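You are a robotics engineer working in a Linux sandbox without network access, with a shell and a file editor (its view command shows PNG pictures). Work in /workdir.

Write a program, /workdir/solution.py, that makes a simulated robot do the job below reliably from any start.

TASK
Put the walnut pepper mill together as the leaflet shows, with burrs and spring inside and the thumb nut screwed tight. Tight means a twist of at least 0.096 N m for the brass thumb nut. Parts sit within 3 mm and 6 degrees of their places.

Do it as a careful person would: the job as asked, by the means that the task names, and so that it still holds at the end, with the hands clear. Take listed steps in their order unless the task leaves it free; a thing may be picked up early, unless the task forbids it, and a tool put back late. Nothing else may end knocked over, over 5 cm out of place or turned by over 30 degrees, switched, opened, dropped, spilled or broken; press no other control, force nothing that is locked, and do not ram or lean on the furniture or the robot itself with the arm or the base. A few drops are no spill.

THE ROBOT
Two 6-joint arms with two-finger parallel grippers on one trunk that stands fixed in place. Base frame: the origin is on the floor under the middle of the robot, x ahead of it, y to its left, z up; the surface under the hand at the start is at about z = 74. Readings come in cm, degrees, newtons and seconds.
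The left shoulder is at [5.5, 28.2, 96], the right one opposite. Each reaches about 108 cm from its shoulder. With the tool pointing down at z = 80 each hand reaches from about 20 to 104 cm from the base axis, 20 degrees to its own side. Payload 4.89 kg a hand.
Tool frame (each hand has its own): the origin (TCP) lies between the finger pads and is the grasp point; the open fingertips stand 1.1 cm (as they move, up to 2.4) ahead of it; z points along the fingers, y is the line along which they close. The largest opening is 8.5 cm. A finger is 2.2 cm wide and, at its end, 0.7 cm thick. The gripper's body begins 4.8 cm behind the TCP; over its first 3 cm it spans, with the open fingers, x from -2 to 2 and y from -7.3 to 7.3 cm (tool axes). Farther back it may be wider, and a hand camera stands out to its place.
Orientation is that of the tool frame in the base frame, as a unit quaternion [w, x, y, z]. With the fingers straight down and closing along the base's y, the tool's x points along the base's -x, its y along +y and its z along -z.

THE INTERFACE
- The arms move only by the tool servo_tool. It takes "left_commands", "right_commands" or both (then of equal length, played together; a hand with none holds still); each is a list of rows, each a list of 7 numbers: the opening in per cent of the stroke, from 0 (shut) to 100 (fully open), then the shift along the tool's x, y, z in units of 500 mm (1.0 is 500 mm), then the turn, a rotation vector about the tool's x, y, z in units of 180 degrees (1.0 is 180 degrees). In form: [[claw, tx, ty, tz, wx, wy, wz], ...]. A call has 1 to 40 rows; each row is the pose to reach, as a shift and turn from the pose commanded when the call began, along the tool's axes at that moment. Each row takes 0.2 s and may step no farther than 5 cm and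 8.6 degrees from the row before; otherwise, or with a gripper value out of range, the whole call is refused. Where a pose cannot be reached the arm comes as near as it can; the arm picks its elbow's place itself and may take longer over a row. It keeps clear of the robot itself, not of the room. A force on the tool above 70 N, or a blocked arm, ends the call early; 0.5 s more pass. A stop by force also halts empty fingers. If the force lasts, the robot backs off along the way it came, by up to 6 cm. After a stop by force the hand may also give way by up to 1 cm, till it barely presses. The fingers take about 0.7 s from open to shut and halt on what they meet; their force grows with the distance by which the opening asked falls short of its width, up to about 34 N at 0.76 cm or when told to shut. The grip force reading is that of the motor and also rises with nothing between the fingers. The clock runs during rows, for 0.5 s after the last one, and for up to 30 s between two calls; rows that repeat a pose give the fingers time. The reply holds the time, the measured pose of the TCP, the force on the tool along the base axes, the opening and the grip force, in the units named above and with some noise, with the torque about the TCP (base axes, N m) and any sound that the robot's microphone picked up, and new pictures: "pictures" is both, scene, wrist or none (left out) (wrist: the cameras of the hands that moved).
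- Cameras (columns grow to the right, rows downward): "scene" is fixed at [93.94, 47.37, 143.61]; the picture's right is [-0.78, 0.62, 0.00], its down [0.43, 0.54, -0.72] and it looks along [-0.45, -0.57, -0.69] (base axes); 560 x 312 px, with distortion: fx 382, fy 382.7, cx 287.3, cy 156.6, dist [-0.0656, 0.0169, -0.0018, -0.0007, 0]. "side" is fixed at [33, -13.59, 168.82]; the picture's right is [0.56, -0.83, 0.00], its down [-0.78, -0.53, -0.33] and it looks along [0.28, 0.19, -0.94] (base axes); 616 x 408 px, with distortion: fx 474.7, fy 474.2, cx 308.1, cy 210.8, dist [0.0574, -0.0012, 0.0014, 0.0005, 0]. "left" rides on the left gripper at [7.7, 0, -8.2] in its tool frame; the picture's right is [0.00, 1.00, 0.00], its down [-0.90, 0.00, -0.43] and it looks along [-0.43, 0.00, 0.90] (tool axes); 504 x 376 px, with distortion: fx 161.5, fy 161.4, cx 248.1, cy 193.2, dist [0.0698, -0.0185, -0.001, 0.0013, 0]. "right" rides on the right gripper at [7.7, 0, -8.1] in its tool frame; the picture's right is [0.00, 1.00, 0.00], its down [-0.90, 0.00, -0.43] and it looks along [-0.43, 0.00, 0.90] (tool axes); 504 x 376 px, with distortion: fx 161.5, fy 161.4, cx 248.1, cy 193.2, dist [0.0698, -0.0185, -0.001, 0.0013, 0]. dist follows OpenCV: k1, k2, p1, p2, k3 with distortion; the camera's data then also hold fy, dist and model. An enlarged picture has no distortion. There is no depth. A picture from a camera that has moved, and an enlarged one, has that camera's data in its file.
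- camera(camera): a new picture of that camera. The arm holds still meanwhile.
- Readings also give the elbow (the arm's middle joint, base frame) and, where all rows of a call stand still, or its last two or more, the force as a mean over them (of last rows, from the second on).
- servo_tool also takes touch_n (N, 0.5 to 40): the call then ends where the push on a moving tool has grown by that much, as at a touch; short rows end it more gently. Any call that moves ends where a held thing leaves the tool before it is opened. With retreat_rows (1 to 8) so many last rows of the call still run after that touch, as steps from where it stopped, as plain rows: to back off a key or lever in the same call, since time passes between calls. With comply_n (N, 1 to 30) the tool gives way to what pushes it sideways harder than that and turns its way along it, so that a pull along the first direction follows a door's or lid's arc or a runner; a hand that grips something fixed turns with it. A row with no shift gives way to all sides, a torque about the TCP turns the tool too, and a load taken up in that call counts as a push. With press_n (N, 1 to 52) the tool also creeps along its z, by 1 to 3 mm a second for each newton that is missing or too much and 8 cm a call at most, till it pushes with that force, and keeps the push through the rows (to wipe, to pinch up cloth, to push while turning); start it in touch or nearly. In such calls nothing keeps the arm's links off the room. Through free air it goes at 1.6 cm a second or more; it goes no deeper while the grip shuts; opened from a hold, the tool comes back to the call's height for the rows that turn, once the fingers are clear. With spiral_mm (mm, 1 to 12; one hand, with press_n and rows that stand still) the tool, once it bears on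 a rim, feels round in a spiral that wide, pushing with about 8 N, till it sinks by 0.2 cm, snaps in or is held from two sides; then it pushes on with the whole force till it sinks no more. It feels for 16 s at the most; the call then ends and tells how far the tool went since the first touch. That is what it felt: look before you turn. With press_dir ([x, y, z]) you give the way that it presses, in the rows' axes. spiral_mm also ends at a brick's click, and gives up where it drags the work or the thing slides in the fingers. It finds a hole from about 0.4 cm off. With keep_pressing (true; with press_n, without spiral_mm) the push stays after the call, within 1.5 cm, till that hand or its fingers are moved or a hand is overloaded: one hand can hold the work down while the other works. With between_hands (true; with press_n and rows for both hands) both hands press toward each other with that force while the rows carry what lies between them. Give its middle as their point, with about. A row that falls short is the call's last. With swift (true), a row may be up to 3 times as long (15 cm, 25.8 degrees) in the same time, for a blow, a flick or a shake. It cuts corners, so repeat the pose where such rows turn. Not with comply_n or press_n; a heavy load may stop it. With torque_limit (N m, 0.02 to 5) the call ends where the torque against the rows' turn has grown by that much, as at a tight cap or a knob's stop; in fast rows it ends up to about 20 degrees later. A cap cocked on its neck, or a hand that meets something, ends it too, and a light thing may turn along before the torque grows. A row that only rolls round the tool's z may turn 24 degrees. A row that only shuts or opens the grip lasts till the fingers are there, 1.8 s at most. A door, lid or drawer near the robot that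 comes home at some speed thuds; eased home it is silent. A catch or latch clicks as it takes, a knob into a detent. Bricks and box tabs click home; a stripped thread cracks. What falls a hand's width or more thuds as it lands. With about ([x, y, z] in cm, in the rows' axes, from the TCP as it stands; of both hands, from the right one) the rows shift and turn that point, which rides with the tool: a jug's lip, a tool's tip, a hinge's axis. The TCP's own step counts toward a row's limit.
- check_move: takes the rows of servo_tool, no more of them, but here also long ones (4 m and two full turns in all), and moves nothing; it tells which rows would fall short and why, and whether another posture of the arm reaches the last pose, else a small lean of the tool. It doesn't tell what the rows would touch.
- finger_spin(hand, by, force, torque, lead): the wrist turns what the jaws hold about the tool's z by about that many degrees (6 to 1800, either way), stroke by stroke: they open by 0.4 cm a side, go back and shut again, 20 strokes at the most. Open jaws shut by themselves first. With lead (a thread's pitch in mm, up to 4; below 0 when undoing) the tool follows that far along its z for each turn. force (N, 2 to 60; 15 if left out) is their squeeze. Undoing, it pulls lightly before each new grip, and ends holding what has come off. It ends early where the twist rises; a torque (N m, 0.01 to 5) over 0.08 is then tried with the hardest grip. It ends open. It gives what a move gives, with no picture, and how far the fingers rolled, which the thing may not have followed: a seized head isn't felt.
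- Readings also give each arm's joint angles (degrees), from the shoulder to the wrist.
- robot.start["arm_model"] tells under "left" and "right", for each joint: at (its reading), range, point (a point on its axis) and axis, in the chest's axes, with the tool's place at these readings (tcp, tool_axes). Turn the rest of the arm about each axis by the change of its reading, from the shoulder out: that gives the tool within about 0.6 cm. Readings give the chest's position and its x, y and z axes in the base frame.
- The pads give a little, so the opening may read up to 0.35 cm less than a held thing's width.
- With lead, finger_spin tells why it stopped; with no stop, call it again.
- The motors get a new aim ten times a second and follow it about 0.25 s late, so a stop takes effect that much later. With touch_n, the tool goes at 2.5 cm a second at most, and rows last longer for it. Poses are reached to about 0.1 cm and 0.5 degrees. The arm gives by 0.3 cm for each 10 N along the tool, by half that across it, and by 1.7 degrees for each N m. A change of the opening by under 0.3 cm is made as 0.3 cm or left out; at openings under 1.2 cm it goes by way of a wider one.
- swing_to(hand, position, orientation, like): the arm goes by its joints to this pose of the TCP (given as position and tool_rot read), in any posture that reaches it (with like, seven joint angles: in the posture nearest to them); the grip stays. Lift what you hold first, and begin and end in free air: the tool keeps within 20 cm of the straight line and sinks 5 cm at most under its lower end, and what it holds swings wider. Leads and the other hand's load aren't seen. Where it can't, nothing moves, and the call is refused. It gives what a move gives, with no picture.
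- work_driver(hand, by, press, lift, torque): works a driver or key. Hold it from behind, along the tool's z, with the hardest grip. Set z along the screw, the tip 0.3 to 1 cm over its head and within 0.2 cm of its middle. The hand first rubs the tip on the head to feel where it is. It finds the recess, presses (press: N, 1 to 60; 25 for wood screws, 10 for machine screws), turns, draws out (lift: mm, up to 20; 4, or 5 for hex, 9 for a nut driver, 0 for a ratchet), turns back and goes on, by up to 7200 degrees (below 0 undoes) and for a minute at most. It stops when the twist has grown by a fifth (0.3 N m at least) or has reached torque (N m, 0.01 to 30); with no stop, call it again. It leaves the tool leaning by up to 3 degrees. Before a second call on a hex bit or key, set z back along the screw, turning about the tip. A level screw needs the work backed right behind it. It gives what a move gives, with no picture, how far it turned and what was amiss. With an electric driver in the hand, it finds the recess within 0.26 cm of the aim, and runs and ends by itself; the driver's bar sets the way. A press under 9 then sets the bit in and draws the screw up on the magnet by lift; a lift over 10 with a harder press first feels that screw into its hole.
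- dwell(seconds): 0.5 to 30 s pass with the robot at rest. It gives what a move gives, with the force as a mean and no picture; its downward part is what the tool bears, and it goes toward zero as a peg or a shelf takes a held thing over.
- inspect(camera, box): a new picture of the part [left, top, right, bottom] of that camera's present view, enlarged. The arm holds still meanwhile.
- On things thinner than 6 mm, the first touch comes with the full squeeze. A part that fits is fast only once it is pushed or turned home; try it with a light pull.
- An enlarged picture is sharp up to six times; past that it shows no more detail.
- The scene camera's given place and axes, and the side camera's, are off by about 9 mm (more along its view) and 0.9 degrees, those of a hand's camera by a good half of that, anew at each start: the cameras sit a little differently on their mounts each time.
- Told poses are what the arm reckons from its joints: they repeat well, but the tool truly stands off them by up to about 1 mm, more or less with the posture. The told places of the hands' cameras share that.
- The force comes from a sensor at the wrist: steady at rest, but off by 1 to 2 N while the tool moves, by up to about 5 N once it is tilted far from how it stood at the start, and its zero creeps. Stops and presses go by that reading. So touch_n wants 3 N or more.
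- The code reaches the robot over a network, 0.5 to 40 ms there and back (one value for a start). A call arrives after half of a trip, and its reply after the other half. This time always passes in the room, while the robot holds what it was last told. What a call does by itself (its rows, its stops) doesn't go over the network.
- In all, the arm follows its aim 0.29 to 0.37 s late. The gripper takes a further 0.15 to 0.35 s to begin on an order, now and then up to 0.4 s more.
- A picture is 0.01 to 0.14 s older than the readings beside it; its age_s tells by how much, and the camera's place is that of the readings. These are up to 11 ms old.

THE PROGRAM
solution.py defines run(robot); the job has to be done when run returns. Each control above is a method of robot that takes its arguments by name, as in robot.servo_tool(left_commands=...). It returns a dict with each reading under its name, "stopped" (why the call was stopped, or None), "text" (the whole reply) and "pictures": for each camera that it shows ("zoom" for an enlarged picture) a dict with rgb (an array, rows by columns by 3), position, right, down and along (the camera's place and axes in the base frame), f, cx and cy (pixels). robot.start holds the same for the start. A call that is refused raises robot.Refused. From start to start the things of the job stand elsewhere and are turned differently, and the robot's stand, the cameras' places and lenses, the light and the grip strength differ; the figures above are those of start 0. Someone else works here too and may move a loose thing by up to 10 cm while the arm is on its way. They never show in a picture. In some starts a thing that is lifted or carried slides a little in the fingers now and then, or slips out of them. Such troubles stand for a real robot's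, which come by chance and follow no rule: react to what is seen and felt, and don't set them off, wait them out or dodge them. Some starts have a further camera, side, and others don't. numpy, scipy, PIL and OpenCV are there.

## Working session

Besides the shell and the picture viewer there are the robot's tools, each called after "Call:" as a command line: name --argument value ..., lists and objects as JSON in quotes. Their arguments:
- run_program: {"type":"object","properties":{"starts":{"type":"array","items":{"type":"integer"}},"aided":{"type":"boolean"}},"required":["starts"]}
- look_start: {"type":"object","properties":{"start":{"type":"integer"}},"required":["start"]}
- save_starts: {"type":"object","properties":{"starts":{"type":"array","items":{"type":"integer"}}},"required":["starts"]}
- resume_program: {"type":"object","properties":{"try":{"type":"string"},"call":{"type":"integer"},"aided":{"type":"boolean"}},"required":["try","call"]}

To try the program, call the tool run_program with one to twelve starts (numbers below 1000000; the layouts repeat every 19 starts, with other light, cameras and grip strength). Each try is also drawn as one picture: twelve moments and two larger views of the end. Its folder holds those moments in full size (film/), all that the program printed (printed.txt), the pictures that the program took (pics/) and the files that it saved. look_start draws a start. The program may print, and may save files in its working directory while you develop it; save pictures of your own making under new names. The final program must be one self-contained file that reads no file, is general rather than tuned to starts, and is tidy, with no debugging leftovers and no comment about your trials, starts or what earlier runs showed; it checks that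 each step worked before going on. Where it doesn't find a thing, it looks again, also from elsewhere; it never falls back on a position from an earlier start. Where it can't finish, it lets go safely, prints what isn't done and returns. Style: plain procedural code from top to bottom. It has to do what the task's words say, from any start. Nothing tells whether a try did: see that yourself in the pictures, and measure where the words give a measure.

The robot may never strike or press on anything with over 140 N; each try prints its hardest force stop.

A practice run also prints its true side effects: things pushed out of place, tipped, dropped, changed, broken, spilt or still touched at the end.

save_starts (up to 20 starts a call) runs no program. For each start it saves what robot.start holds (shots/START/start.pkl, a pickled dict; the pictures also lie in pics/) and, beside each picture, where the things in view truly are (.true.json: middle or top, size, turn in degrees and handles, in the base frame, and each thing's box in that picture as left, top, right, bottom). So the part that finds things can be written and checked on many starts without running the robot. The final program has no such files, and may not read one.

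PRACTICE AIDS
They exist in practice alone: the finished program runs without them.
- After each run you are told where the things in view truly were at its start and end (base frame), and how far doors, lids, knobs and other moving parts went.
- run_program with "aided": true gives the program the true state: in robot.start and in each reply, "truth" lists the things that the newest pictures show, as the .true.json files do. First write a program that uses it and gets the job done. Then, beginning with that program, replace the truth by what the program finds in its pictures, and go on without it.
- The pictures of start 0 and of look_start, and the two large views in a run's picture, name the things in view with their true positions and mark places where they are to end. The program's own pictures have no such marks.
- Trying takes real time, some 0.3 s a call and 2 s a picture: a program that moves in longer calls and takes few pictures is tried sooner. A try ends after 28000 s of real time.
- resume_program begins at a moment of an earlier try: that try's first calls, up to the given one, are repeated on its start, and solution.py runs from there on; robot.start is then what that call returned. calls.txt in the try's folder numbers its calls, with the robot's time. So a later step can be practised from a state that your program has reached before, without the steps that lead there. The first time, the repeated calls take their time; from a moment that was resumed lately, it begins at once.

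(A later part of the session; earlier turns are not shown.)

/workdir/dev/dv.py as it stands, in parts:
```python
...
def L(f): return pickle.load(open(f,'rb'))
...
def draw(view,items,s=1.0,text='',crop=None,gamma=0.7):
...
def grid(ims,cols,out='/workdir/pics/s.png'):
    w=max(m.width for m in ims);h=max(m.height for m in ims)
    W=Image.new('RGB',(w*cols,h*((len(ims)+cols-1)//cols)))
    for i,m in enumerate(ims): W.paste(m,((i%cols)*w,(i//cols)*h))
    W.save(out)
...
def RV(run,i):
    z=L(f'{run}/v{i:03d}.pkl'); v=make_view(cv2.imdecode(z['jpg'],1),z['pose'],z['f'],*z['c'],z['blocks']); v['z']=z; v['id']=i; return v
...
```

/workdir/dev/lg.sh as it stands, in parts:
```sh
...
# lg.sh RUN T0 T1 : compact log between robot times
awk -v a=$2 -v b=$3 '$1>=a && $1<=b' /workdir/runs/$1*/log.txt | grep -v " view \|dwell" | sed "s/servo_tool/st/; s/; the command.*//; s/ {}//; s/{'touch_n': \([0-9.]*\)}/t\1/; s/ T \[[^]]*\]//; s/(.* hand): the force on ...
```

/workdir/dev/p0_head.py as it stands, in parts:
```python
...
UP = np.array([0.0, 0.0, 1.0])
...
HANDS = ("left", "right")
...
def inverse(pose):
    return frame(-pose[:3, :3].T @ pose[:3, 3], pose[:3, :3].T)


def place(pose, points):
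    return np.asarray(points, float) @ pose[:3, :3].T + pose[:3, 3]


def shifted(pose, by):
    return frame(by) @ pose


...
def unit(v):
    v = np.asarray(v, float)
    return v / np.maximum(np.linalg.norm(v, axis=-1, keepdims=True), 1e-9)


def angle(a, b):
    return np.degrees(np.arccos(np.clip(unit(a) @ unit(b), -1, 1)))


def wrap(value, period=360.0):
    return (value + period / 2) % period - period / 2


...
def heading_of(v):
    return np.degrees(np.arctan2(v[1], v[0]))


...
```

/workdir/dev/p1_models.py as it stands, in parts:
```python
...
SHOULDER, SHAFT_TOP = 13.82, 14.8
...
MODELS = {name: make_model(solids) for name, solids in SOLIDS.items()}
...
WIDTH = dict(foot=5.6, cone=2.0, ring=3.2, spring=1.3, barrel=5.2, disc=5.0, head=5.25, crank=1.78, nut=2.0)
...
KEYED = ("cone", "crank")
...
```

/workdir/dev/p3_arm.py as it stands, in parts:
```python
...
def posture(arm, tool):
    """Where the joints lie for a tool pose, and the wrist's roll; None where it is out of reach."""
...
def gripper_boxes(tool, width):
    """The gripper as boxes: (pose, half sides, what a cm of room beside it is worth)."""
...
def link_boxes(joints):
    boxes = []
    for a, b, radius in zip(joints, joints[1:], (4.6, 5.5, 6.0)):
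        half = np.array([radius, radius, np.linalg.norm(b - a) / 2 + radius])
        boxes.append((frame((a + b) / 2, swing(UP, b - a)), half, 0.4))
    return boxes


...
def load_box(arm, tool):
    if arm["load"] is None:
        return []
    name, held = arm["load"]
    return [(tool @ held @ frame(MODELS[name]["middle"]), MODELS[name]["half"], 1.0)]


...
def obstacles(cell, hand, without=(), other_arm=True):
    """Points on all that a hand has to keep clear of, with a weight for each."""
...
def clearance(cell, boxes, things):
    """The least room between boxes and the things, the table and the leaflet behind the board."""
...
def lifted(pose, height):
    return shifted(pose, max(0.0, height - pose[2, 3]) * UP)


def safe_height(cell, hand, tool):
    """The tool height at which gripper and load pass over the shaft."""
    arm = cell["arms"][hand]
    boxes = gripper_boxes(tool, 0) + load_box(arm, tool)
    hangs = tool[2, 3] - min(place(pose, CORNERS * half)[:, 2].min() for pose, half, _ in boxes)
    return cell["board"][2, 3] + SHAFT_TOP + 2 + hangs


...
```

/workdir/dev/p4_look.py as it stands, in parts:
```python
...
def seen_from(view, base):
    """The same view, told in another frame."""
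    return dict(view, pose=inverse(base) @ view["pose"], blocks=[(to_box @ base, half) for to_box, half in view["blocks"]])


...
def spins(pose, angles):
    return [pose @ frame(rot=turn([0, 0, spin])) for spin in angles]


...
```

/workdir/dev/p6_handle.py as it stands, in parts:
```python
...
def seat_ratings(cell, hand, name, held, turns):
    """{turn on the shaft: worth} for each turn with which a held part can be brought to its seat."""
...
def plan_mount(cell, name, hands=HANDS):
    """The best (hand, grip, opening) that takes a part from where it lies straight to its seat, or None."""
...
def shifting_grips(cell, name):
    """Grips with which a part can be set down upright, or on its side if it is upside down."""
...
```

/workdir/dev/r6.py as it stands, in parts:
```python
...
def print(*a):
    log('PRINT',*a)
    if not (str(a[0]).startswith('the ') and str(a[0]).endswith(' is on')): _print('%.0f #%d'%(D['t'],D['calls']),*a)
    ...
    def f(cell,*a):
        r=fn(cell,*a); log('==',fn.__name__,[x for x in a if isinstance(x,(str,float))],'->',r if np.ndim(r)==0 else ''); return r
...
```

```bash
cd /workdir/dev; for r in 020_start10 020_start18 020_start2 020_start5; do echo $r; grep -E "fit \['[a-z]*'\] \[[0-9]*\] |held thing|PRINT" ../runs/$r/log.txt | awk '/fit/{k++; if(k%2) next} {print}' | sed "s/servo_tool/st/; s/F \[.*stopped in row \([0-9]*\).*/SLIP row \1/" | cut -c1-110; done
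```

```text
020_start10
97.7    fit ['foot'] [21] 0.53 [-1.15 -0.02  2.26] z [ 0.7   0.   -0.71] yaw 129.9
157.3    fit ['cone'] [24] 0.73 [-0.97  0.01  2.51] z [ 0.47 -0.   -0.89] yaw 89.5
165.8    fit ['cone'] [27] 0.72 [-0.93  0.01  2.46] z [ 0.47 -0.01 -0.88] yaw 89.5
191.4 PRINT the cone is on
217.3    fit ['ring'] [32] 0.79 [-1.2 -0.   2.9] z [ 0.46  0.01 -0.89] yaw 179.8
220.1 #87 st left 11 {} [44.66  5.33 90.15] SLIP row 8
220.1 PRINT the left hand was stopped on its way
309.1    fit ['ring'] [47] 0.72 [-0.24  0.01  1.18] z [0.7  0.   0.71] yaw -179.2
361.9    fit ['ring'] [50] 0.72 [-1.21  0.01  2.48] z [ 0.71 -0.02 -0.7 ] yaw -144.7
367.3 #136 st right 10 {} [50.16 -2.38 85.17] SLIP row 4
367.3 PRINT the right hand was stopped on its way
462.1    fit ['ring'] [65] 0.71 [-0.24  0.01  1.2 ] z [ 0.71 -0.01  0.7 ] yaw -140.6
511.8    fit ['ring'] [68] 0.69 [-1.09  0.    2.42] z [ 0.71 -0.   -0.71] yaw 178.4
517.1 #184 st right 10 {} [52.28 -4.4  85.85] SLIP row 5
517.1 PRINT the right hand was stopped on its way
607.4    fit ['ring'] [83] 0.78 [ 1.05 -0.01  2.33] z [-0.73 -0.   -0.69] yaw 167.9
699.8    fit ['ring'] [88] 0.75 [0.15 0.   1.13] z [-0.71 -0.    0.7 ] yaw -140.1
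715.2 #243 st right 17 {'touch_n': 10} [50.19 -2.63 87.37] SLIP row 8
715.2 PRINT the right hand was stopped on its way
811.9    fit ['ring'] [103] 0.82 [-1.11 -0.01  2.82] z [ 0.46  0.01 -0.89] yaw -161.6
820.7    fit ['ring'] [106] 0.79 [-1.12 -0.01  2.82] z [ 0.46  0.01 -0.89] yaw -160.4
848.7 PRINT the ring is on
876.5    fit ['spring'] [111] 0.60 [-1.65  0.02  3.66] z [ 0.57  0.01 -0.82] yaw -144.3
885.3    fit ['spring'] [114] 0.54 [-1.61  0.06  3.55] z [ 0.55 -0.01 -0.83] yaw -146.2
910.2 PRINT the spring is on
932.8    fit ['barrel'] [119] 0.80 [-0.02 -0.02  9.64] z [ 0.  0. -1.] yaw -179.6
941.0    fit ['barrel'] [122] 0.81 [-0.02 -0.02  9.63] z [ 0.  0. -1.] yaw 179.9
969.6 PRINT the barrel is on
1001.2    fit ['disc'] [127] 0.71 [-0.21 -0.01  2.66] z [ 0.04  0.01 -1.  ] yaw -179.0
1010.9    fit ['disc'] [130] 0.71 [-0.13 -0.02  2.58] z [ 0.02  0.   -1.  ] yaw -179.3
1033.7 PRINT the disc is on
1065.3    fit ['head'] [135] 0.73 [-0.13  0.    2.7 ] z [-0.02 -0.   -1.  ] yaw -165.1
1073.7    fit ['head'] [138] 0.67 [-0.12 -0.01  2.61] z [ 0.02  0.01 -1.  ] yaw -164.7
1096.2 PRINT the head is on
1136.2    fit ['crank'] [143] 0.68 [-0.99  0.01  2.55] z [ 0.41 -0.03 -0.91] yaw 31.7
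1147.1    fit ['crank'] [146] 0.71 [-0.98  0.01  2.54] z [ 0.41 -0.03 -0.91] yaw 31.8
1169.4 PRINT the crank is on
1198.4    fit ['nut'] [151] 0.67 [-0.14 -0.    2.64] z [ 0.05 -0.01 -1.  ] yaw 134.0
1203.9 #458 st left 21 {} [51.82  3.66 98.48] SLIP row 8
1203.9 PRINT the left hand was stopped on its way
1270.2    fit ['nut'] [166] 0.70 [-0.07  0.    2.62] z [ 0.04 -0.01 -1.  ] yaw 150.0
1303.6    fit ['nut'] [169] 0.64 [-0.06 -0.01  2.58] z [ 0.05 -0.   -1.  ] yaw 149.9
1491.7 PRINT the nut stands a twist of 0.25 N m
1515.0 PRINT the nut is on
1519.4 PRINT the mill is put together
020_start18
99.1    fit ['cone'] [21] 0.69 [-1.01 -0.    2.49] z [ 0.47  0.   -0.88] yaw 33.4
111.8    fit ['cone'] [24] 0.63 [-1.18 -0.    2.67] z [ 0.47 -0.   -0.88] yaw 33.2
137.2 PRINT the cone is on
165.4    fit ['ring'] [29] 0.79 [-1.18  0.01  2.95] z [ 0.46 -0.   -0.89] yaw 146.2
165.4 PRINT there is no room to look at the mill
277.5    fit ['ring'] [44] 0.78 [-1.17 -0.    2.95] z [ 0.46  0.   -0.89] yaw 162.5
277.5 PRINT there is no room to look at the mill
390.9    fit ['ring'] [59] 0.79 [-1.19  0.    2.94] z [ 0.46  0.   -0.89] yaw 163.1
390.9 PRINT there is no room to look at the mill
500.9    fit ['ring'] [74] 0.79 [-1.27 -0.    2.91] z [ 0.46  0.   -0.89] yaw 163.4
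500.9 PRINT there is no room to look at the mill
571.1 #186 st left 12 {} [55.89 10.8  95.76] SLIP row 12
571.1 PRINT the left hand was stopped on its way
663.7    fit ['ring'] [101] 0.79 [-1.19  0.    2.9 ] z [ 0.46 -0.   -0.89] yaw 162.9
663.7 PRINT there is no room to look at the mill
776.3 #247 st left 5 {} [56.09 10.83 80.7 ] SLIP row 5
776.3 PRINT the ring is not in the fingers as it should be
869.7    fit ['ring'] [130] 0.79 [-1.18  0.    2.92] z [ 0.46 -0.   -0.89] yaw 164.0
869.7 PRINT there is no room to look at the mill
982.7    fit ['ring'] [145] 0.79 [-1.2  -0.    2.93] z [ 0.46  0.   -0.89] yaw 162.7
982.7 PRINT there is no room to look at the mill
1092.0    fit ['ring'] [160] 0.79 [-1.22  0.    2.96] z [ 0.46 -0.   -0.89] yaw 163.6
1092.0 PRINT there is no room to look at the mill
1094.2 #343 st left 11 {} [56.03 10.8  86.91] SLIP row 5
1094.2 PRINT the left hand was stopped on its way up
1185.2    fit ['ring'] [175] 0.79 [-1.19  0.    2.86] z [ 0.46 -0.   -0.89] yaw 147.6
1185.2 PRINT there is no room to look at the mill
1191.6 #374 st left 13 {} [ 50.27  29.32 100.84] SLIP row 7
1191.6 PRINT the left hand was stopped on its way
1227.7 PRINT the ring is not in the fingers as it should be
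1318.4    fit ['ring'] [196] 0.79 [-1.18 -0.    2.91] z [ 0.46  0.   -0.89] yaw 90.1
1318.4 PRINT there is no room to look at the mill
1318.4 PRINT the ring could not be put on
1348.2 PRINT not done: ring, spring, barrel, disc, head, crank, nut
020_start2
100.2    fit ['cone'] [21] 0.58 [-1.06  0.    2.62] z [ 0.46 -0.   -0.89] yaw 16.7
110.9    fit ['cone'] [24] 0.44 [-1.16  0.14  2.8 ] z [ 0.45  0.01 -0.89] yaw -4.4
188.7 PRINT the cone catches on the shaft
194.5 PRINT the right hand has no free way
281.0    fit ['cone'] [33] 0.68 [-1.05 -0.    2.72] z [ 0.47  0.   -0.88] yaw 146.3
289.2    fit ['cone'] [36] 0.70 [-1.02  0.    2.68] z [ 0.47  0.   -0.88] yaw 146.5
315.1 PRINT the cone is on
351.4    fit ['ring'] [41] 0.74 [-1.11 -0.01  3.06] z [ 0.47  0.01 -0.88] yaw 146.3
360.1    fit ['ring'] [44] 0.78 [-1.12 -0.01  3.06] z [ 0.47  0.01 -0.88] yaw 146.1
385.3 PRINT the ring is on
411.7    fit ['spring'] [49] 0.58 [-1.39 -0.01  3.25] z [ 0.45  0.   -0.89] yaw -116.9
421.0    fit ['spring'] [52] 0.53 [-1.68  0.    3.66] z [ 0.42 -0.   -0.91] yaw -117.7
421.0 PRINT the spring can't be brought down to its seat with this grip
426.8 PRINT the right hand has no free way
505.7    fit ['spring'] [61] 0.53 [-1.5  -0.01  3.49] z [ 0.45  0.01 -0.89] yaw -162.9
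514.1    fit ['spring'] [64] 0.53 [-2.57 -0.04  4.25] z [ 0.57  0.01 -0.82] yaw -161.4
538.5 PRINT the spring is on
557.7    fit ['barrel'] [69] 0.78 [-0.12 -0.    9.73] z [ 0.  0. -1.] yaw -179.5
565.1    fit ['barrel'] [72] 0.79 [-0.12 -0.    9.74] z [-0. -0. -1.] yaw -179.4
589.3 PRINT the barrel is on
613.6    fit ['disc'] [77] 0.71 [-0.11 -0.    2.69] z [ 0.02  0.   -1.  ] yaw 164.7
621.7    fit ['disc'] [80] 0.74 [-0.11 -0.    2.69] z [ 0.02  0.   -1.  ] yaw 164.8
642.6 PRINT the disc is on
671.1    fit ['head'] [85] 0.76 [0.08 0.   2.74] z [-0.01 -0.   -1.  ] yaw 150.0
680.5    fit ['head'] [88] 0.72 [0.08 0.01 2.77] z [-0.02 -0.   -1.  ] yaw 150.2
710.2 PRINT the head is on
746.0    fit ['crank'] [93] 0.70 [-0.87 -0.01  2.43] z [ 0.46  0.01 -0.89] yaw 16.9
753.7    fit ['crank'] [96] 0.70 [-0.99 -0.03  2.54] z [ 0.49  0.03 -0.87] yaw 16.8
774.8 PRINT the crank is on
798.1    fit ['nut'] [101] 0.59 [-0.09  0.02  2.82] z [ 0.01 -0.01 -1.  ] yaw 134.7
830.6    fit ['nut'] [104] 0.55 [0.02 0.01 2.64] z [ 0.02 -0.   -1.  ] yaw 134.8
1019.8 PRINT the nut stands a twist of 0.19 N m
1042.7 PRINT the nut is on
1046.7 PRINT the mill is put together
020_start5
99.1    fit ['cone'] [21] 0.66 [-1.    0.    2.55] z [ 0.47  0.   -0.88] yaw 179.7
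107.5    fit ['cone'] [24] 0.63 [-0.97  0.    2.52] z [ 0.47  0.   -0.88] yaw 179.7
135.0 PRINT the cone is on
150.7 PRINT the ring is not where it should be
239.0    fit ['ring'] [43] 0.76 [-1.28 -0.    3.01] z [ 0.46 -0.   -0.89] yaw -163.5
248.4    fit ['ring'] [46] 0.73 [-1.27  0.    3.  ] z [ 0.46 -0.   -0.89] yaw -163.8
273.4 PRINT the ring is on
299.7    fit ['spring'] [51] 0.61 [-1.22  0.    3.03] z [ 0.45  0.01 -0.89] yaw -103.1
309.5    fit ['spring'] [54] 0.63 [-1.17 -0.01  2.97] z [ 0.45  0.01 -0.89] yaw -103.0
353.4 PRINT the spring is on
375.3    fit ['barrel'] [59] 0.76 [0.01 0.03 9.6 ] z [ 0. -0. -1.] yaw -178.9
383.4    fit ['barrel'] [62] 0.73 [0.01 0.04 9.59] z [ 0. -0. -1.] yaw -178.2
409.3 PRINT the barrel is on
438.6    fit ['disc'] [67] 0.75 [-1.05  0.    2.36] z [ 0.44 -0.   -0.9 ] yaw 163.9
448.4    fit ['disc'] [70] 0.72 [-1.05 -0.01  2.39] z [ 0.42 -0.01 -0.91] yaw 165.0
471.4 PRINT the disc is on
505.3    fit ['head'] [75] 0.68 [ 0.08 -0.    2.8 ] z [ 0.01  0.   -1.  ] yaw 135.5
514.9    fit ['head'] [78] 0.72 [ 0.16 -0.02  2.78] z [-0.04  0.01 -1.  ] yaw 135.1
538.0 PRINT the head is on
571.5    fit ['crank'] [83] 0.71 [-0.89  0.    2.43] z [ 0.47 -0.01 -0.88] yaw -17.5
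584.5    fit ['crank'] [86] 0.72 [-0.86  0.    2.38] z [ 0.46 -0.01 -0.89] yaw -17.3
662.2 PRINT the crank catches on the shaft
663.5 PRINT the left hand has no free way
663.5 PRINT the left hand has no free way
663.5 PRINT the left hand has no free way
663.5 PRINT the left hand has no free way
663.5 PRINT the left hand has no free way
663.5 PRINT the left hand has no free way
663.5 PRINT the left hand has no free way
663.5 PRINT the left hand has no free way
663.5 PRINT the left hand has no free way
663.5 PRINT the left hand has no free way
663.5 PRINT the left hand has no free way
663.5 PRINT the left hand has no free way
663.5 PRINT the left hand has no free way
663.5 PRINT the left hand has no free way
663.5 PRINT the left hand has no free way
663.5 PRINT the left hand has no free way
663.5 PRINT the left hand has no free way
663.5 PRINT the left hand has no free way
663.5 PRINT the left hand has no free way
663.5 PRINT the left hand has no free way
663.5 PRINT the left hand has no free way
663.5 PRINT the left hand has no free way
663.5 PRINT the left hand has no free way
663.5 PRINT the left hand has no free way
663.5 PRINT the left hand has no free way
663.5 PRINT the left hand has no free way
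663.5 PRINT the left hand has no free way
663.5 PRINT the left hand has no free way
663.5 PRINT the left hand has no free way
663.5 PRINT the left hand has no free way
663.5 PRINT the left hand has no free way
663.5 PRINT the left hand has no free way
663.5 PRINT the left hand has no free way
663.5 PRINT the left hand has no free way
663.5 PRINT the left hand has no free way
663.5 PRINT the left hand has no free way
663.5 PRINT the left hand has no free way
663.5 PRINT the left hand has no free way
663.5 PRINT the left hand has no free way
663.5 PRINT the crank could not be put on
663.5 PRINT the left hand has no free way
663.5 PRINT the left hand has no free way
663.5 PRINT not done: crank, nut
```

```bash
cd /workdir/dev; ls ../runs/020_start1[128]/ck_* | sed 's/.*runs.//' | awk -F/ '{a[$1]=a[$1]" "$2} END{for(k in a) print k, substr(a[k],1,200)}'; cat > t23.py <<'E'
from dv import *
def CK(run,tag):
    cell,t=L(sorted(glob.glob(f'../runs/{run}*/ck_{tag}*.pkl'),key=lambda f:int(f.split('_')[-1][:-4]))[0]); return cell
def why(cell,hand,tool,width,things,loaded=False):
    arm=cell['arms'][hand]; st=posture(arm,tool)
    if st is None: return 'no posture'
    b=gripper_boxes(tool,width)+link_boxes(st['joints'])+(load_box(arm,tool) if loaded else [])
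    c=[clearance(cell,[x],things) for x in b]; k=int(np.argmin(c))
    e=clearance(cell,[b[k]],(np.zeros((1,3)),np.ones(1)))
    return 'box %d room %.2f (env %.2f) roll %.0f'%(k,c[k],e,st['roll'])
if __name__=='__main__':
    cell=CK('020_start18','ring')
    hand,held,op=plan_mount(cell,'ring'); arm=cell['arms'][hand]; arm['load']=('ring',held); del cell['parts']['ring']
    seats=seat_ratings(cell,hand,'ring',held,range(0,360,15)); print(hand,{k:round(v,2) for k,v in seats.items()})
    foot=cell['parts']['foot']; tool=spins(foot,[max(seats,key=seats.get)])[0]@inverse(held); tool=lifted(tool,safe_height(cell,hand,tool)); print(tool)
    eye=(tool@arm['lens'])[:3,3]; tip=place(foot,SHAFT_TOP*UP); ahead,side=unit(tool[:3,0]*[1,1,0]),unit(tool[:3,1]*[1,1,0]); things=obstacles(cell,hand)
    for sign in (1,-1):
        for scale in (1,.6,.3):
            off=scale*(eye[2]-tip[2])*(-.28*ahead+sign*.4*side); st=shifted(tool,(tip+off-eye)*[1,1,0]); print(st[:3,3],why(cell,hand,st,3.2,things,True))
    for run,name in (('020_start11','cone_5'),('020_start12','ring')):
        cell=CK(run,name); name=name[:4]; print(run,cell['parts'][name],cell['board'][:3,3])
        for hand in HANDS:
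            p,w=obstacles(cell,hand,[name],False)
            for held in shifting_grips(cell,name)[5:10]+shifting_grips(cell,name)[20:25]:
                tool=cell['parts'][name]@inverse(held); print(hand,tool[:3,3],tool[:3,2],why(cell,hand,tool,WIDTH[name]+.9,(p,w)))
E
OMP_NUM_THREADS=1 python t23.py
```

```text
020_start11  ck_cone_104.pkl ck_cone_120.pkl ck_cone_136.pkl ck_cone_152.pkl ck_cone_168.pkl ck_cone_184.pkl ck_cone_200.pkl ck_cone_216.pkl ck_cone_232.pkl ck_cone_248.pkl ck_cone_28.pkl ck_cone_55.pkl ck_cone_7
020_start12  ck_cone_28.pkl ck_ring_104.pkl ck_ring_120.pkl ck_ring_136.pkl ck_ring_152.pkl ck_ring_168.pkl ck_ring_184.pkl ck_ring_200.pkl ck_ring_216.pkl ck_ring_232.pkl ck_ring_248.pkl ck_ring_264.pkl ck_ring_
020_start18  ck_cone_28.pkl ck_ring_123.pkl ck_ring_156.pkl ck_ring_203.pkl ck_ring_236.pkl ck_ring_264.pkl ck_ring_297.pkl ck_ring_331.pkl ck_ring_360.pkl ck_ring_402.pkl ck_ring_58.pkl ck_ring_90.pkl
left {0: np.float64(1.03), 15: np.float64(1.09), 30: np.float64(1.13), 45: np.float64(1.16), 60: np.float64(1.18), 75: np.float64(1.19), 90: np.float64(1.2), 105: np.float64(1.18), 120: np.float64(1.13), 135: np.float64(1.1), 150: np.float64(1.06), 165: np.float64(0.65), 180: np.float64(0.58), 195: np.float64(0.85), 210: np.float64(1.2), 225: np.float64(1.2), 240: np.float64(1.19), 255: np.float64(1.19), 270: np.float64(1.17), 285: np.float64(1.15), 300: np.float64(1.11), 315: np.float64(1.06)}
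[[-0.761 -0.514 -0.396 69.479]
 [-0.456  0.858 -0.237  8.049]
 [ 0.462  0.    -0.887 94.984]
 [ 0.     0.     0.     1.   ]]
[72.243 17.048 94.984] box 11 room -0.09 (env -0.09) roll 32
[72.026 14.012 94.984] box 11 room 0.06 (env 0.06) roll 34
[71.863 11.735 94.984] box 11 room 0.18 (env 0.18) roll 36
[78.647  6.351 94.984] no posture
[75.868  7.594 94.984] box 11 room -2.62 (env -2.62) roll 38
[73.784  8.526 94.984] box 11 room -1.17 (env -1.17) roll 38
020_start11 [[-0.349 -0.138 -0.927 60.911]
 [-0.196  0.978 -0.072 -6.822]
 [ 0.916  0.157 -0.368 75.211]
 [ 0.     0.     0.     1.   ]] [75.78   2.904 75.148]
left [59.02  -6.969 73.491] [0.396 0.031 0.918] no posture
left [58.839 -6.983 73.602] [0.549 0.042 0.835] no posture
left [58.024 -7.046 75.665] [ 0.97   0.075 -0.232] no posture
left [58.052 -7.043 75.941] [ 0.915  0.071 -0.397] box 14 room -2.19 (env -2.19) roll 26
left [58.154 -7.036 76.178] [ 0.832  0.064 -0.55 ] box 14 room -0.38 (env -0.38) roll 32
left [58.052 -7.043 75.941] [ 0.915  0.071 -0.397] box 17 room -2.06 (env -2.06) roll -154
left [58.024 -7.046 75.665] [ 0.97   0.075 -0.232] no posture
left [58.839 -6.983 73.602] [0.549 0.042 0.835] no posture
left [59.02  -6.969 73.491] [0.396 0.031 0.918] no posture
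left [59.241 -6.951 73.425] [0.231 0.018 0.973] no posture
right [59.02  -6.969 73.491] [0.396 0.031 0.918] box 10 room -76.09 (env -76.09) roll 18
right [58.839 -6.983 73.602] [0.549 0.042 0.835] box 10 room -71.69 (env -71.69) roll 18
right [58.024 -7.046 75.665] [ 0.97   0.075 -0.232] box 14 room -4.22 (env -4.22) roll -7
right [58.052 -7.043 75.941] [ 0.915  0.071 -0.397] box 14 room -2.19 (env -2.19) roll -11
right [58.154 -7.036 76.178] [ 0.832  0.064 -0.55 ] box 14 room -0.38 (env -0.38) roll -14
right [58.052 -7.043 75.941] [ 0.915  0.071 -0.397] no posture
right [58.024 -7.046 75.665] [ 0.97   0.075 -0.232] no posture
right [58.839 -6.983 73.602] [0.549 0.042 0.835] box 10 room -71.69 (env -71.69) roll -162
right [59.02  -6.969 73.491] [0.396 0.031 0.918] box 10 room -76.09 (env -76.09) roll -162
right [59.241 -6.951 73.425] [0.231 0.018 0.973] no posture
020_start12 [[-0.019  0.027  0.999 43.777]
 [-0.     1.    -0.027 -3.349]
 [-1.    -0.001 -0.019 75.623]
 [ 0.     0.     0.     1.   ]] [60.917 -8.686 75.211]
left [46.115 -3.413 74.719] [-0.693  0.019  0.72 ] no posture
left [46.24  -3.416 74.879] [-0.808  0.022  0.589] no posture
left [46.266 -3.417 76.274] [-0.83   0.023 -0.558] box 14 room -1.23 (env -1.23) roll -165
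left [46.147 -3.414 76.439] [-0.72   0.02  -0.694] box 3 room -0.29 (env 3.00) roll -161
left [45.976 -3.409 76.578] [-0.589  0.016 -0.808] box 3 room -0.21 (env 3.00) roll -157
left [46.147 -3.414 76.439] [-0.72   0.02  -0.694] box 8 room -0.29 (env 3.00) roll 19
left [46.266 -3.417 76.274] [-0.83   0.023 -0.558] box 8 room -0.40 (env 3.00) roll 15
left [46.24  -3.416 74.879] [-0.808  0.022  0.589] no posture
left [46.115 -3.413 74.719] [-0.693  0.019  0.72 ] no posture
left [45.938 -3.408 74.586] [-0.558  0.015  0.83 ] no posture
right [46.115 -3.413 74.719] [-0.693  0.019  0.72 ] no posture
right [46.24  -3.416 74.879] [-0.808  0.022  0.589] no posture
right [46.266 -3.417 76.274] [-0.83   0.023 -0.558] no posture
right [46.147 -3.414 76.439] [-0.72   0.02  -0.694] box 3 room -0.29 (env 3.00) roll 163
right [45.976 -3.409 76.578] [-0.589  0.016 -0.808] box 3 room -0.21 (env 3.00) roll 159
right [46.147 -3.414 76.439] [-0.72   0.02  -0.694] box 8 room -0.29 (env 3.00) roll -17
right [46.266 -3.417 76.274] [-0.83   0.023 -0.558] box 8 room -0.40 (env 3.00) roll -13
right [46.24  -3.416 74.879] [-0.808  0.022  0.589] no posture
right [46.115 -3.413 74.719] [-0.693  0.019  0.72 ] no posture
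right [45.938 -3.408 74.586] [-0.558  0.015  0.83 ] no posture
```

```bash
cd /workdir/dev; python - <<'E'
from dv import *
ims=[]
for run,ids in (('020_start2',[49,52,61,64]),('020_start10',[111,114]),('019_start0',[37,40])):
    run='../runs/'+run
    for nm,vs,pose,q in L(run+'/fits.pkl'):
        if len(vs)==1 and vs[0][0] in ids: last=(nm,vs,pose,q); 
        else: continue
        v=RV(run,vs[0][0]); v=seen_from(v,v['pose']@inverse(vs[0][1]))
        t=v['z']['truth']['spring']; tp=place(inverse(v['z']['tool']),t['centre'])
        print(vs[0][0],'%.2f'%q,place(pose,MODELS['spring']['middle']),'true',tp,'tilt',t['tilt'],'est tilt %.1f'%angle((v['z']['tool']@pose)[:3,2],UP))
        ims.append(draw(v,[(MODELS[nm],pose)],s=320,crop=(tp,1.8),text='%d %.2f'%(vs[0][0],q)))
grid(ims[1::2],4)
E
```

```text
49 0.59 [-0.86  -0.006  2.186] true [-0.883  0.097  2.188] tilt 0 est tilt 1.0
49 0.58 [-0.851 -0.006  2.174] true [-0.883  0.097  2.188] tilt 0 est tilt 1.0
52 0.52 [-1.078 -0.006  2.451] true [-0.844  0.013  2.214] tilt 1 est tilt 1.1
52 0.53 [-1.173 -0.001  2.571] true [-0.844  0.013  2.214] tilt 1 est tilt 1.6
61 0.57 [-0.864  0.006  2.297] true [-0.827  0.022  2.152] tilt 0 est tilt 0.9
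61 0.53 [-0.964  0.001  2.419] true [-0.827  0.022  2.152] tilt 0 est tilt 1.0
64 0.52 [-0.811  0.004  2.198] true [-0.793 -0.006  2.208] tilt 1 est tilt 0.8
64 0.53 [-1.883 -0.028  3.269] true [-0.793 -0.006  2.208] tilt 1 est tilt 7.9
111 0.55 [-0.498  0.023  2.274] true [-0.392 -0.016  2.055] tilt 0 est tilt 1.1
111 0.60 [-0.971  0.037  2.675] true [-0.392 -0.016  2.055] tilt 0 est tilt 6.8
114 0.53 [-0.683  0.051  2.442] true [-0.462 -0.08   2.09 ] tilt 1 est tilt 1.0
114 0.54 [-0.946  0.048  2.551] true [-0.462 -0.08   2.09 ] tilt 1 est tilt 6.9
37 0.58 [-0.684 -0.008  2.178] true [-0.647  0.053  2.035] tilt 0 est tilt 0.9
37 0.58 [-1.505  0.001  3.044] true [-0.647  0.053  2.035] tilt 0 est tilt 8.2
40 0.63 [-0.766 -0.001  2.257] true [-0.636  0.1    2.128] tilt 0 est tilt 1.3
40 0.63 [-0.771 -0.001  2.263] true [-0.636  0.1    2.128] tilt 0 est tilt 1.3
```

View /workdir/pics/s.png

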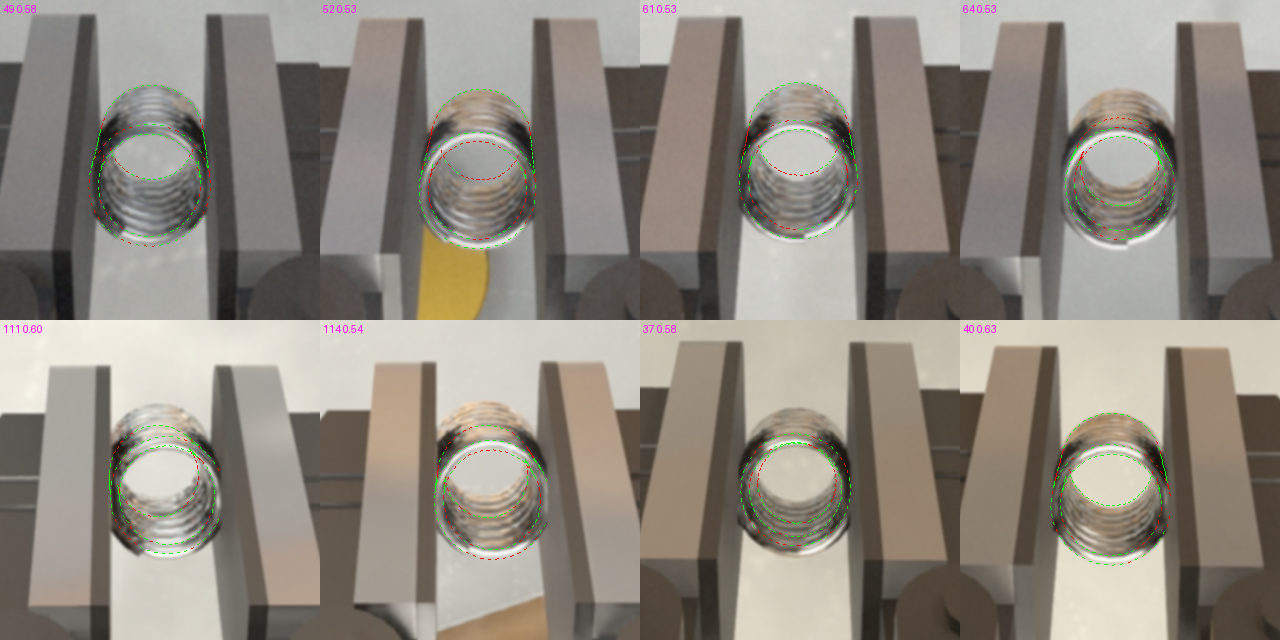

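```bash
cd /workdir/dev; cat > t24.py <<'E'
from dv import *
def inhand(runs):
    for run in runs:
        fits={}
        for nm,vs,pose,q in L(run+'/fits.pkl'):
            if len(vs)==1 and isinstance(nm,str) and abs(pose[2,3])<20 : fits.setdefault(vs[0][0],[]).append((nm,pose,q))
        for i,f in fits.items():
            yield run,i,f
if __name__=='__main__':
  for run,i,f in inhand(sorted(glob.glob('../runs/019*')+glob.glob('../runs/020_start[25]')+glob.glob('../runs/020_start10'))+['../runs/020_start18']):
    z=L(f'{run}/v{i:03d}.pkl'); nm=f[0][0]; t=z['truth'][nm]; M=MODELS[nm]
    if '18' in run and i>30: continue
    pose=f[1][1] if f[1][2]>f[0][2]+.08 else f[0][1]
    tp=place(inverse(z['tool']),t['centre']); prior=place(z['load'][1],M['middle']); est=place(pose,M['middle'])
    print(run[-5:],i,'%-6s'%nm,'true',np.round(tp,2),'prior-true',np.round(prior-tp,2),'est-true',np.round(est-tp,2),'tilt',t['tilt'],'%.0f'%angle((z['tool']@pose)[:3,2],UP),'yaw',('%.0f'%wrap(heading_of((z['tool']@pose)[:3,0])-t['yaw'],90)) if nm in KEYED else '')
E
python t24.py
```

```text
tart0 21 cone   true [-0.55  0.08  1.84] prior-true [-0.03 -0.08 -0.02] est-true [ 0.01 -0.09 -0.02] tilt 0 0 yaw -1
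tart0 24 cone   true [-0.51  0.01  1.87] prior-true [-0.03 -0.01 -0.05] est-true [-0.02 -0.01 -0.07] tilt 0 0 yaw -1
tart0 29 ring   true [-0.83  0.06  2.11] prior-true [ 0.08 -0.06 -0.04] est-true [ 0.03 -0.06  0.04] tilt 0 0 yaw 
tart0 32 ring   true [-0.81  0.03  2.15] prior-true [ 0.01 -0.02 -0.  ] est-true [ 0.   -0.02  0.  ] tilt 0 0 yaw 
tart0 37 spring true [-0.65  0.05  2.04] prior-true [-0.05 -0.05  0.03] est-true [-0.04 -0.06  0.14] tilt 0 1 yaw 
tart0 40 spring true [-0.64  0.1   2.13] prior-true [-0.05 -0.11  0.05] est-true [-0.13 -0.1   0.13] tilt 0 1 yaw 
tart0 45 barrel true [-0.13  0.02  5.18] prior-true [ 0.13 -0.02 -0.05] est-true [ 0.04 -0.02  0.09] tilt 0 0 yaw 
tart0 48 barrel true [-0.17  0.02  5.14] prior-true [ 0.08 -0.02  0.13] est-true [ 0.09 -0.02  0.11] tilt 0 0 yaw 
tart0 53 disc   true [-0.01  0.01  2.02] prior-true [ 0.01 -0.01 -0.04] est-true [-0.02 -0.02  0.1 ] tilt 0 0 yaw 
tart0 56 disc   true [0.   0.02 2.02] prior-true [-0.03 -0.02  0.11] est-true [-0.03 -0.02  0.1 ] tilt 0 0 yaw 
tart0 61 head   true [-0.02  0.    1.43] prior-true [ 0.02 -0.   -0.05] est-true [ 0.05 -0.01 -0.09] tilt 0 1 yaw 
tart0 64 head   true [-0.02  0.05  1.43] prior-true [ 0.05 -0.05 -0.1 ] est-true [ 0.03 -0.06 -0.04] tilt 1 0 yaw 
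tart0 69 crank  true [0.42 2.1  2.34] prior-true [ 0.09 -0.05 -0.05] est-true [ 0.03 -0.03 -0.04] tilt 0 1 yaw 0
tart0 72 crank  true [0.44 2.13 2.31] prior-true [ 0.01 -0.06 -0.02] est-true [ 0.01 -0.06 -0.03] tilt 0 0 yaw 0
tart0 77 nut    true [ 0.44 -0.01  1.82] prior-true [ 0.07  0.01 -0.09] est-true [-0.03  0.   -0.02] tilt 0 4 yaw 
tart0 80 nut    true [-0.15 -0.02  1.79] prior-true [ 0.15  0.02 -0.09] est-true [ 0.05  0.02 -0.01] tilt 0 3 yaw 
tart0 83 nut    true [-0.18  0.04  1.8 ] prior-true [ 0.08 -0.04 -0.02] est-true [ 0.12 -0.04 -0.07] tilt 3 0 yaw 
art10 21 foot   true [ 4.21  0.03 -3.11] prior-true [-0.14 -0.03  0.04] est-true [-0.18 -0.03  0.15] tilt 0 0 yaw 
art10 24 cone   true [-0.55 -0.05  1.75] prior-true [-0.04  0.05  0.07] est-true [-0.05  0.06  0.05] tilt 0 1 yaw -0
art10 27 cone   true [-0.65 -0.03  1.78] prior-true [0.05 0.03 0.02] est-true [ 0.09  0.03 -0.02] tilt 1 0 yaw -1
art10 32 ring   true [-0.83 -0.03  2.02] prior-true [0.09 0.03 0.05] est-true [0.04 0.03 0.08] tilt 0 0 yaw 
art10 47 ring   true [ 0.34 -0.03  1.75] prior-true [ 0.1   0.03 -0.09] est-true [0.04 0.04 0.07] tilt 180 180 yaw 
art10 50 ring   true [-0.63  0.05  1.83] prior-true [ 0.21 -0.05 -0.2 ] est-true [ 0.06 -0.05  0.01] tilt 90 91 yaw 
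art10 65 ring   true [0.32 0.03 1.78] prior-true [ 0.13 -0.03 -0.11] est-true [ 0.07 -0.04  0.06] tilt 180 179 yaw 
art10 68 ring   true [-0.5  -0.01  1.74] prior-true [ 0.08  0.01 -0.11] est-true [0.05 0.02 0.04] tilt 90 90 yaw 
art10 83 ring   true [ 0.48 -0.01  1.6 ] prior-true [-0.06  0.01  0.03] est-true [-0.09  0.    0.1 ] tilt 90 90 yaw 
art10 88 ring   true [-0.45 -0.02  1.65] prior-true [ 0.02  0.02 -0.02] est-true [-0.04  0.02  0.11] tilt 180 180 yaw 
art10 103 ring   true [-0.67 -0.04  1.95] prior-true [-0.07  0.04  0.13] est-true [-0.02  0.04  0.08] tilt 0 0 yaw 
art10 106 ring   true [-0.77 -0.06  1.94] prior-true [0.08 0.06 0.09] est-true [0.07 0.06 0.08] tilt 0 1 yaw 
art10 111 spring true [-0.39 -0.02  2.05] prior-true [-0.31  0.02  0.01] est-true [-0.11  0.04  0.22] tilt 0 1 yaw 
art10 114 spring true [-0.46 -0.08  2.09] prior-true [-0.04  0.1   0.18] est-true [-0.22  0.13  0.35] tilt 1 1 yaw 
art10 119 barrel true [ 0.01 -0.07  5.06] prior-true [-0.01  0.07  0.07] est-true [-0.02  0.06  0.18] tilt 0 0 yaw 
art10 122 barrel true [-0.02 -0.02  5.11] prior-true [0.   0.01 0.12] est-true [0.   0.01 0.12] tilt 0 0 yaw 
art10 127 disc   true [-0.12 -0.03  1.95] prior-true [0.12 0.03 0.03] est-true [-0.02  0.02  0.18] tilt 0 1 yaw 
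art10 130 disc   true [-0.04 -0.02  1.97] prior-true [-0.1   0.    0.15] est-true [-0.08 -0.    0.13] tilt 0 0 yaw 
art10 135 head   true [-0.18 -0.04  1.33] prior-true [0.18 0.04 0.04] est-true [0.03 0.03 0.12] tilt 0 2 yaw 
art10 138 head   true [-0.15 -0.04  1.33] prior-true [0.   0.04 0.13] est-true [0.05 0.04 0.03] tilt 2 2 yaw 
art10 143 crank  true [1.29 1.12 2.4 ] prior-true [0.13 0.06 0.02] est-true [ 0.06  0.02 -0.02] tilt 24 23 yaw 0
art10 146 crank  true [1.32 1.17 2.37] prior-true [ 0.03 -0.02  0.01] est-true [ 0.05 -0.02 -0.02] tilt 1 1 yaw 0
art10 151 nut    true [-0.19 -0.02  1.63] prior-true [0.19 0.02 0.07] est-true [0.1  0.01 0.05] tilt 0 3 yaw 
art10 166 nut    true [-0.15  0.    1.6 ] prior-true [ 0.15 -0.    0.1 ] est-true [ 0.13 -0.01  0.06] tilt 0 3 yaw 
art10 169 nut    true [-0.13 -0.    1.58] prior-true [ 0.1  -0.    0.08] est-true [ 0.11 -0.    0.04] tilt 3 1 yaw 
tart2 21 cone   true [-0.78 -0.11  1.91] prior-true [ 0.2   0.11 -0.09] est-true [0.1  0.11 0.  ] tilt 0 0 yaw -1
tart2 24 cone   true [-0.71  0.05  1.99] prior-true [ 0.03 -0.05 -0.08] est-true [-0.09  0.09  0.1 ] tilt 9 1 yaw -1
tart2 33 cone   true [-0.66  0.09  2.03] prior-true [ 0.08 -0.09 -0.21] est-true [-0.01 -0.09 -0.01] tilt 0 1 yaw -1
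tart2 36 cone   true [-0.73  0.02  2.05] prior-true [ 0.06 -0.02 -0.04] est-true [ 0.1  -0.02 -0.08] tilt 1 0 yaw -1
tart2 41 ring   true [-0.64  0.02  2.2 ] prior-true [-0.11 -0.02 -0.12] est-true [-0.06 -0.02  0.07] tilt 26 26 yaw 
tart2 44 ring   true [-0.68  0.    2.19] prior-true [-0.01 -0.    0.08] est-true [-0.02 -0.    0.08] tilt 0 0 yaw 
tart2 49 spring true [-0.88  0.1   2.19] prior-true [ 0.18 -0.1  -0.13] est-true [ 0.02 -0.1  -0.  ] tilt 0 1 yaw 
tart2 52 spring true [-0.84  0.01  2.21] prior-true [-0.02 -0.02 -0.03] est-true [-0.23 -0.02  0.24] tilt 1 1 yaw 
tart2 61 spring true [-0.83  0.02  2.15] prior-true [ 0.13 -0.02 -0.09] est-true [-0.04 -0.02  0.14] tilt 0 1 yaw 
tart2 64 spring true [-0.79 -0.01  2.21] prior-true [-0.07  0.01  0.09] est-true [-0.02  0.01 -0.01] tilt 1 1 yaw 
tart2 69 barrel true [-0.1  -0.02  5.25] prior-true [ 0.1   0.02 -0.12] est-true [-0.01  0.02  0.08] tilt 0 0 yaw 
tart2 72 barrel true [-0.04  0.03  5.31] prior-true [-0.07 -0.03  0.02] est-true [-0.08 -0.03  0.03] tilt 0 0 yaw 
tart2 77 disc   true [-0.05  0.07  2.14] prior-true [ 0.05 -0.07 -0.16] est-true [-0.04 -0.07  0.07] tilt 0 0 yaw 
tart2 80 disc   true [-0.    0.03  2.18] prior-true [-0.09 -0.03  0.03] est-true [-0.09 -0.03  0.04] tilt 0 0 yaw 
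tart2 85 head   true [0.1  0.05 1.59] prior-true [-0.1  -0.05 -0.21] est-true [-0.03 -0.05 -0.1 ] tilt 0 1 yaw 
tart2 88 head   true [0.04 0.02 1.56] prior-true [ 0.03 -0.02 -0.07] est-true [ 0.02 -0.01 -0.04] tilt 1 0 yaw 
tart2 93 crank  true [1.48 0.64 2.58] prior-true [ 0.15 -0.03 -0.05] est-true [ 0.19 -0.02 -0.07] tilt 0 1 yaw -0
tart2 96 crank  true [1.59 0.65 2.61] prior-true [ 0.08 -0.04 -0.09] est-true [ 0.05 -0.05 -0.1 ] tilt 1 1 yaw 0
tart2 101 nut    true [0.05 0.03 1.74] prior-true [-0.05 -0.03 -0.04] est-true [-0.13 -0.03  0.12] tilt 1 3 yaw 
tart2 104 nut    true [0.04 0.04 1.73] prior-true [-0.12 -0.04  0.14] est-true [ 0.   -0.04 -0.04] tilt 2 1 yaw 
tart5 21 cone   true [-0.57 -0.02  1.76] prior-true [-0.02  0.02  0.06] est-true [-0.06  0.02  0.08] tilt 0 0 yaw -1
tart5 24 cone   true [-0.58  0.03  1.73] prior-true [-0.05 -0.02  0.12] est-true [-0.02 -0.02  0.08] tilt 1 0 yaw -0
tart5 43 ring   true [-0.8  -0.03  2.01] prior-true [0.05 0.03 0.07] est-true [-0.07  0.03  0.21] tilt 0 0 yaw 
tart5 46 ring   true [-0.84  0.01  2.  ] prior-true [-0.03 -0.01  0.21] est-true [-0.02 -0.01  0.2 ] tilt 0 0 yaw 
tart5 51 spring true [-0.72 -0.05  1.94] prior-true [0.02 0.05 0.13] est-true [0.06 0.06 0.01] tilt 0 1 yaw 
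tart5 54 spring true [-0.75 -0.02  1.93] prior-true [0.08 0.03 0.02] est-true [ 0.12  0.02 -0.03] tilt 1 0 yaw 
tart5 59 barrel true [0.02 0.01 5.04] prior-true [-0.02 -0.01  0.09] est-true [-0.    0.01  0.16] tilt 0 0 yaw 
tart5 62 barrel true [0.09 0.   5.06] prior-true [-0.07  0.01  0.13] est-true [-0.07  0.01  0.13] tilt 0 0 yaw 
tart5 67 disc   true [-0.8  -0.07  1.86] prior-true [0.04 0.07 0.09] est-true [-0.07  0.07  0.11] tilt 0 1 yaw 
tart5 70 disc   true [-0.86 -0.06  1.89] prior-true [-0.01  0.06  0.08] est-true [0.01 0.05 0.06] tilt 0 2 yaw 
tart5 75 head   true [0.14 0.08 1.46] prior-true [-0.14 -0.08 -0.08] est-true [-0.04 -0.08  0.1 ] tilt 0 2 yaw 
tart5 78 head   true [0.15 0.   1.51] prior-true [-0.05 -0.    0.05] est-true [-0.04 -0.    0.02] tilt 2 3 yaw 
tart5 83 crank  true [ 1.6  -0.59  2.48] prior-true [ 0.03 -0.02  0.05] est-true [ 0.02 -0.05  0.09] tilt 15 15 yaw -0
tart5 86 crank  true [ 1.7  -0.75  2.59] prior-true [-0.07  0.11 -0.02] est-true [-0.05  0.1  -0.07] tilt 0 1 yaw 1
art18 21 cone   true [-0.68  0.02  1.63] prior-true [ 0.09 -0.02  0.19] est-true [ 0.05 -0.02  0.15] tilt 0 0 yaw -1
art18 24 cone   true [-0.71  0.09  1.96] prior-true [ 0.09 -0.09 -0.18] est-true [-0.08 -0.09  0.  ] tilt 0 1 yaw -1
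art18 29 ring   true [-0.74 -0.1   2.  ] prior-true [-0.    0.1   0.07] est-true [-0.03  0.1   0.15] tilt 0 0 yaw 
```

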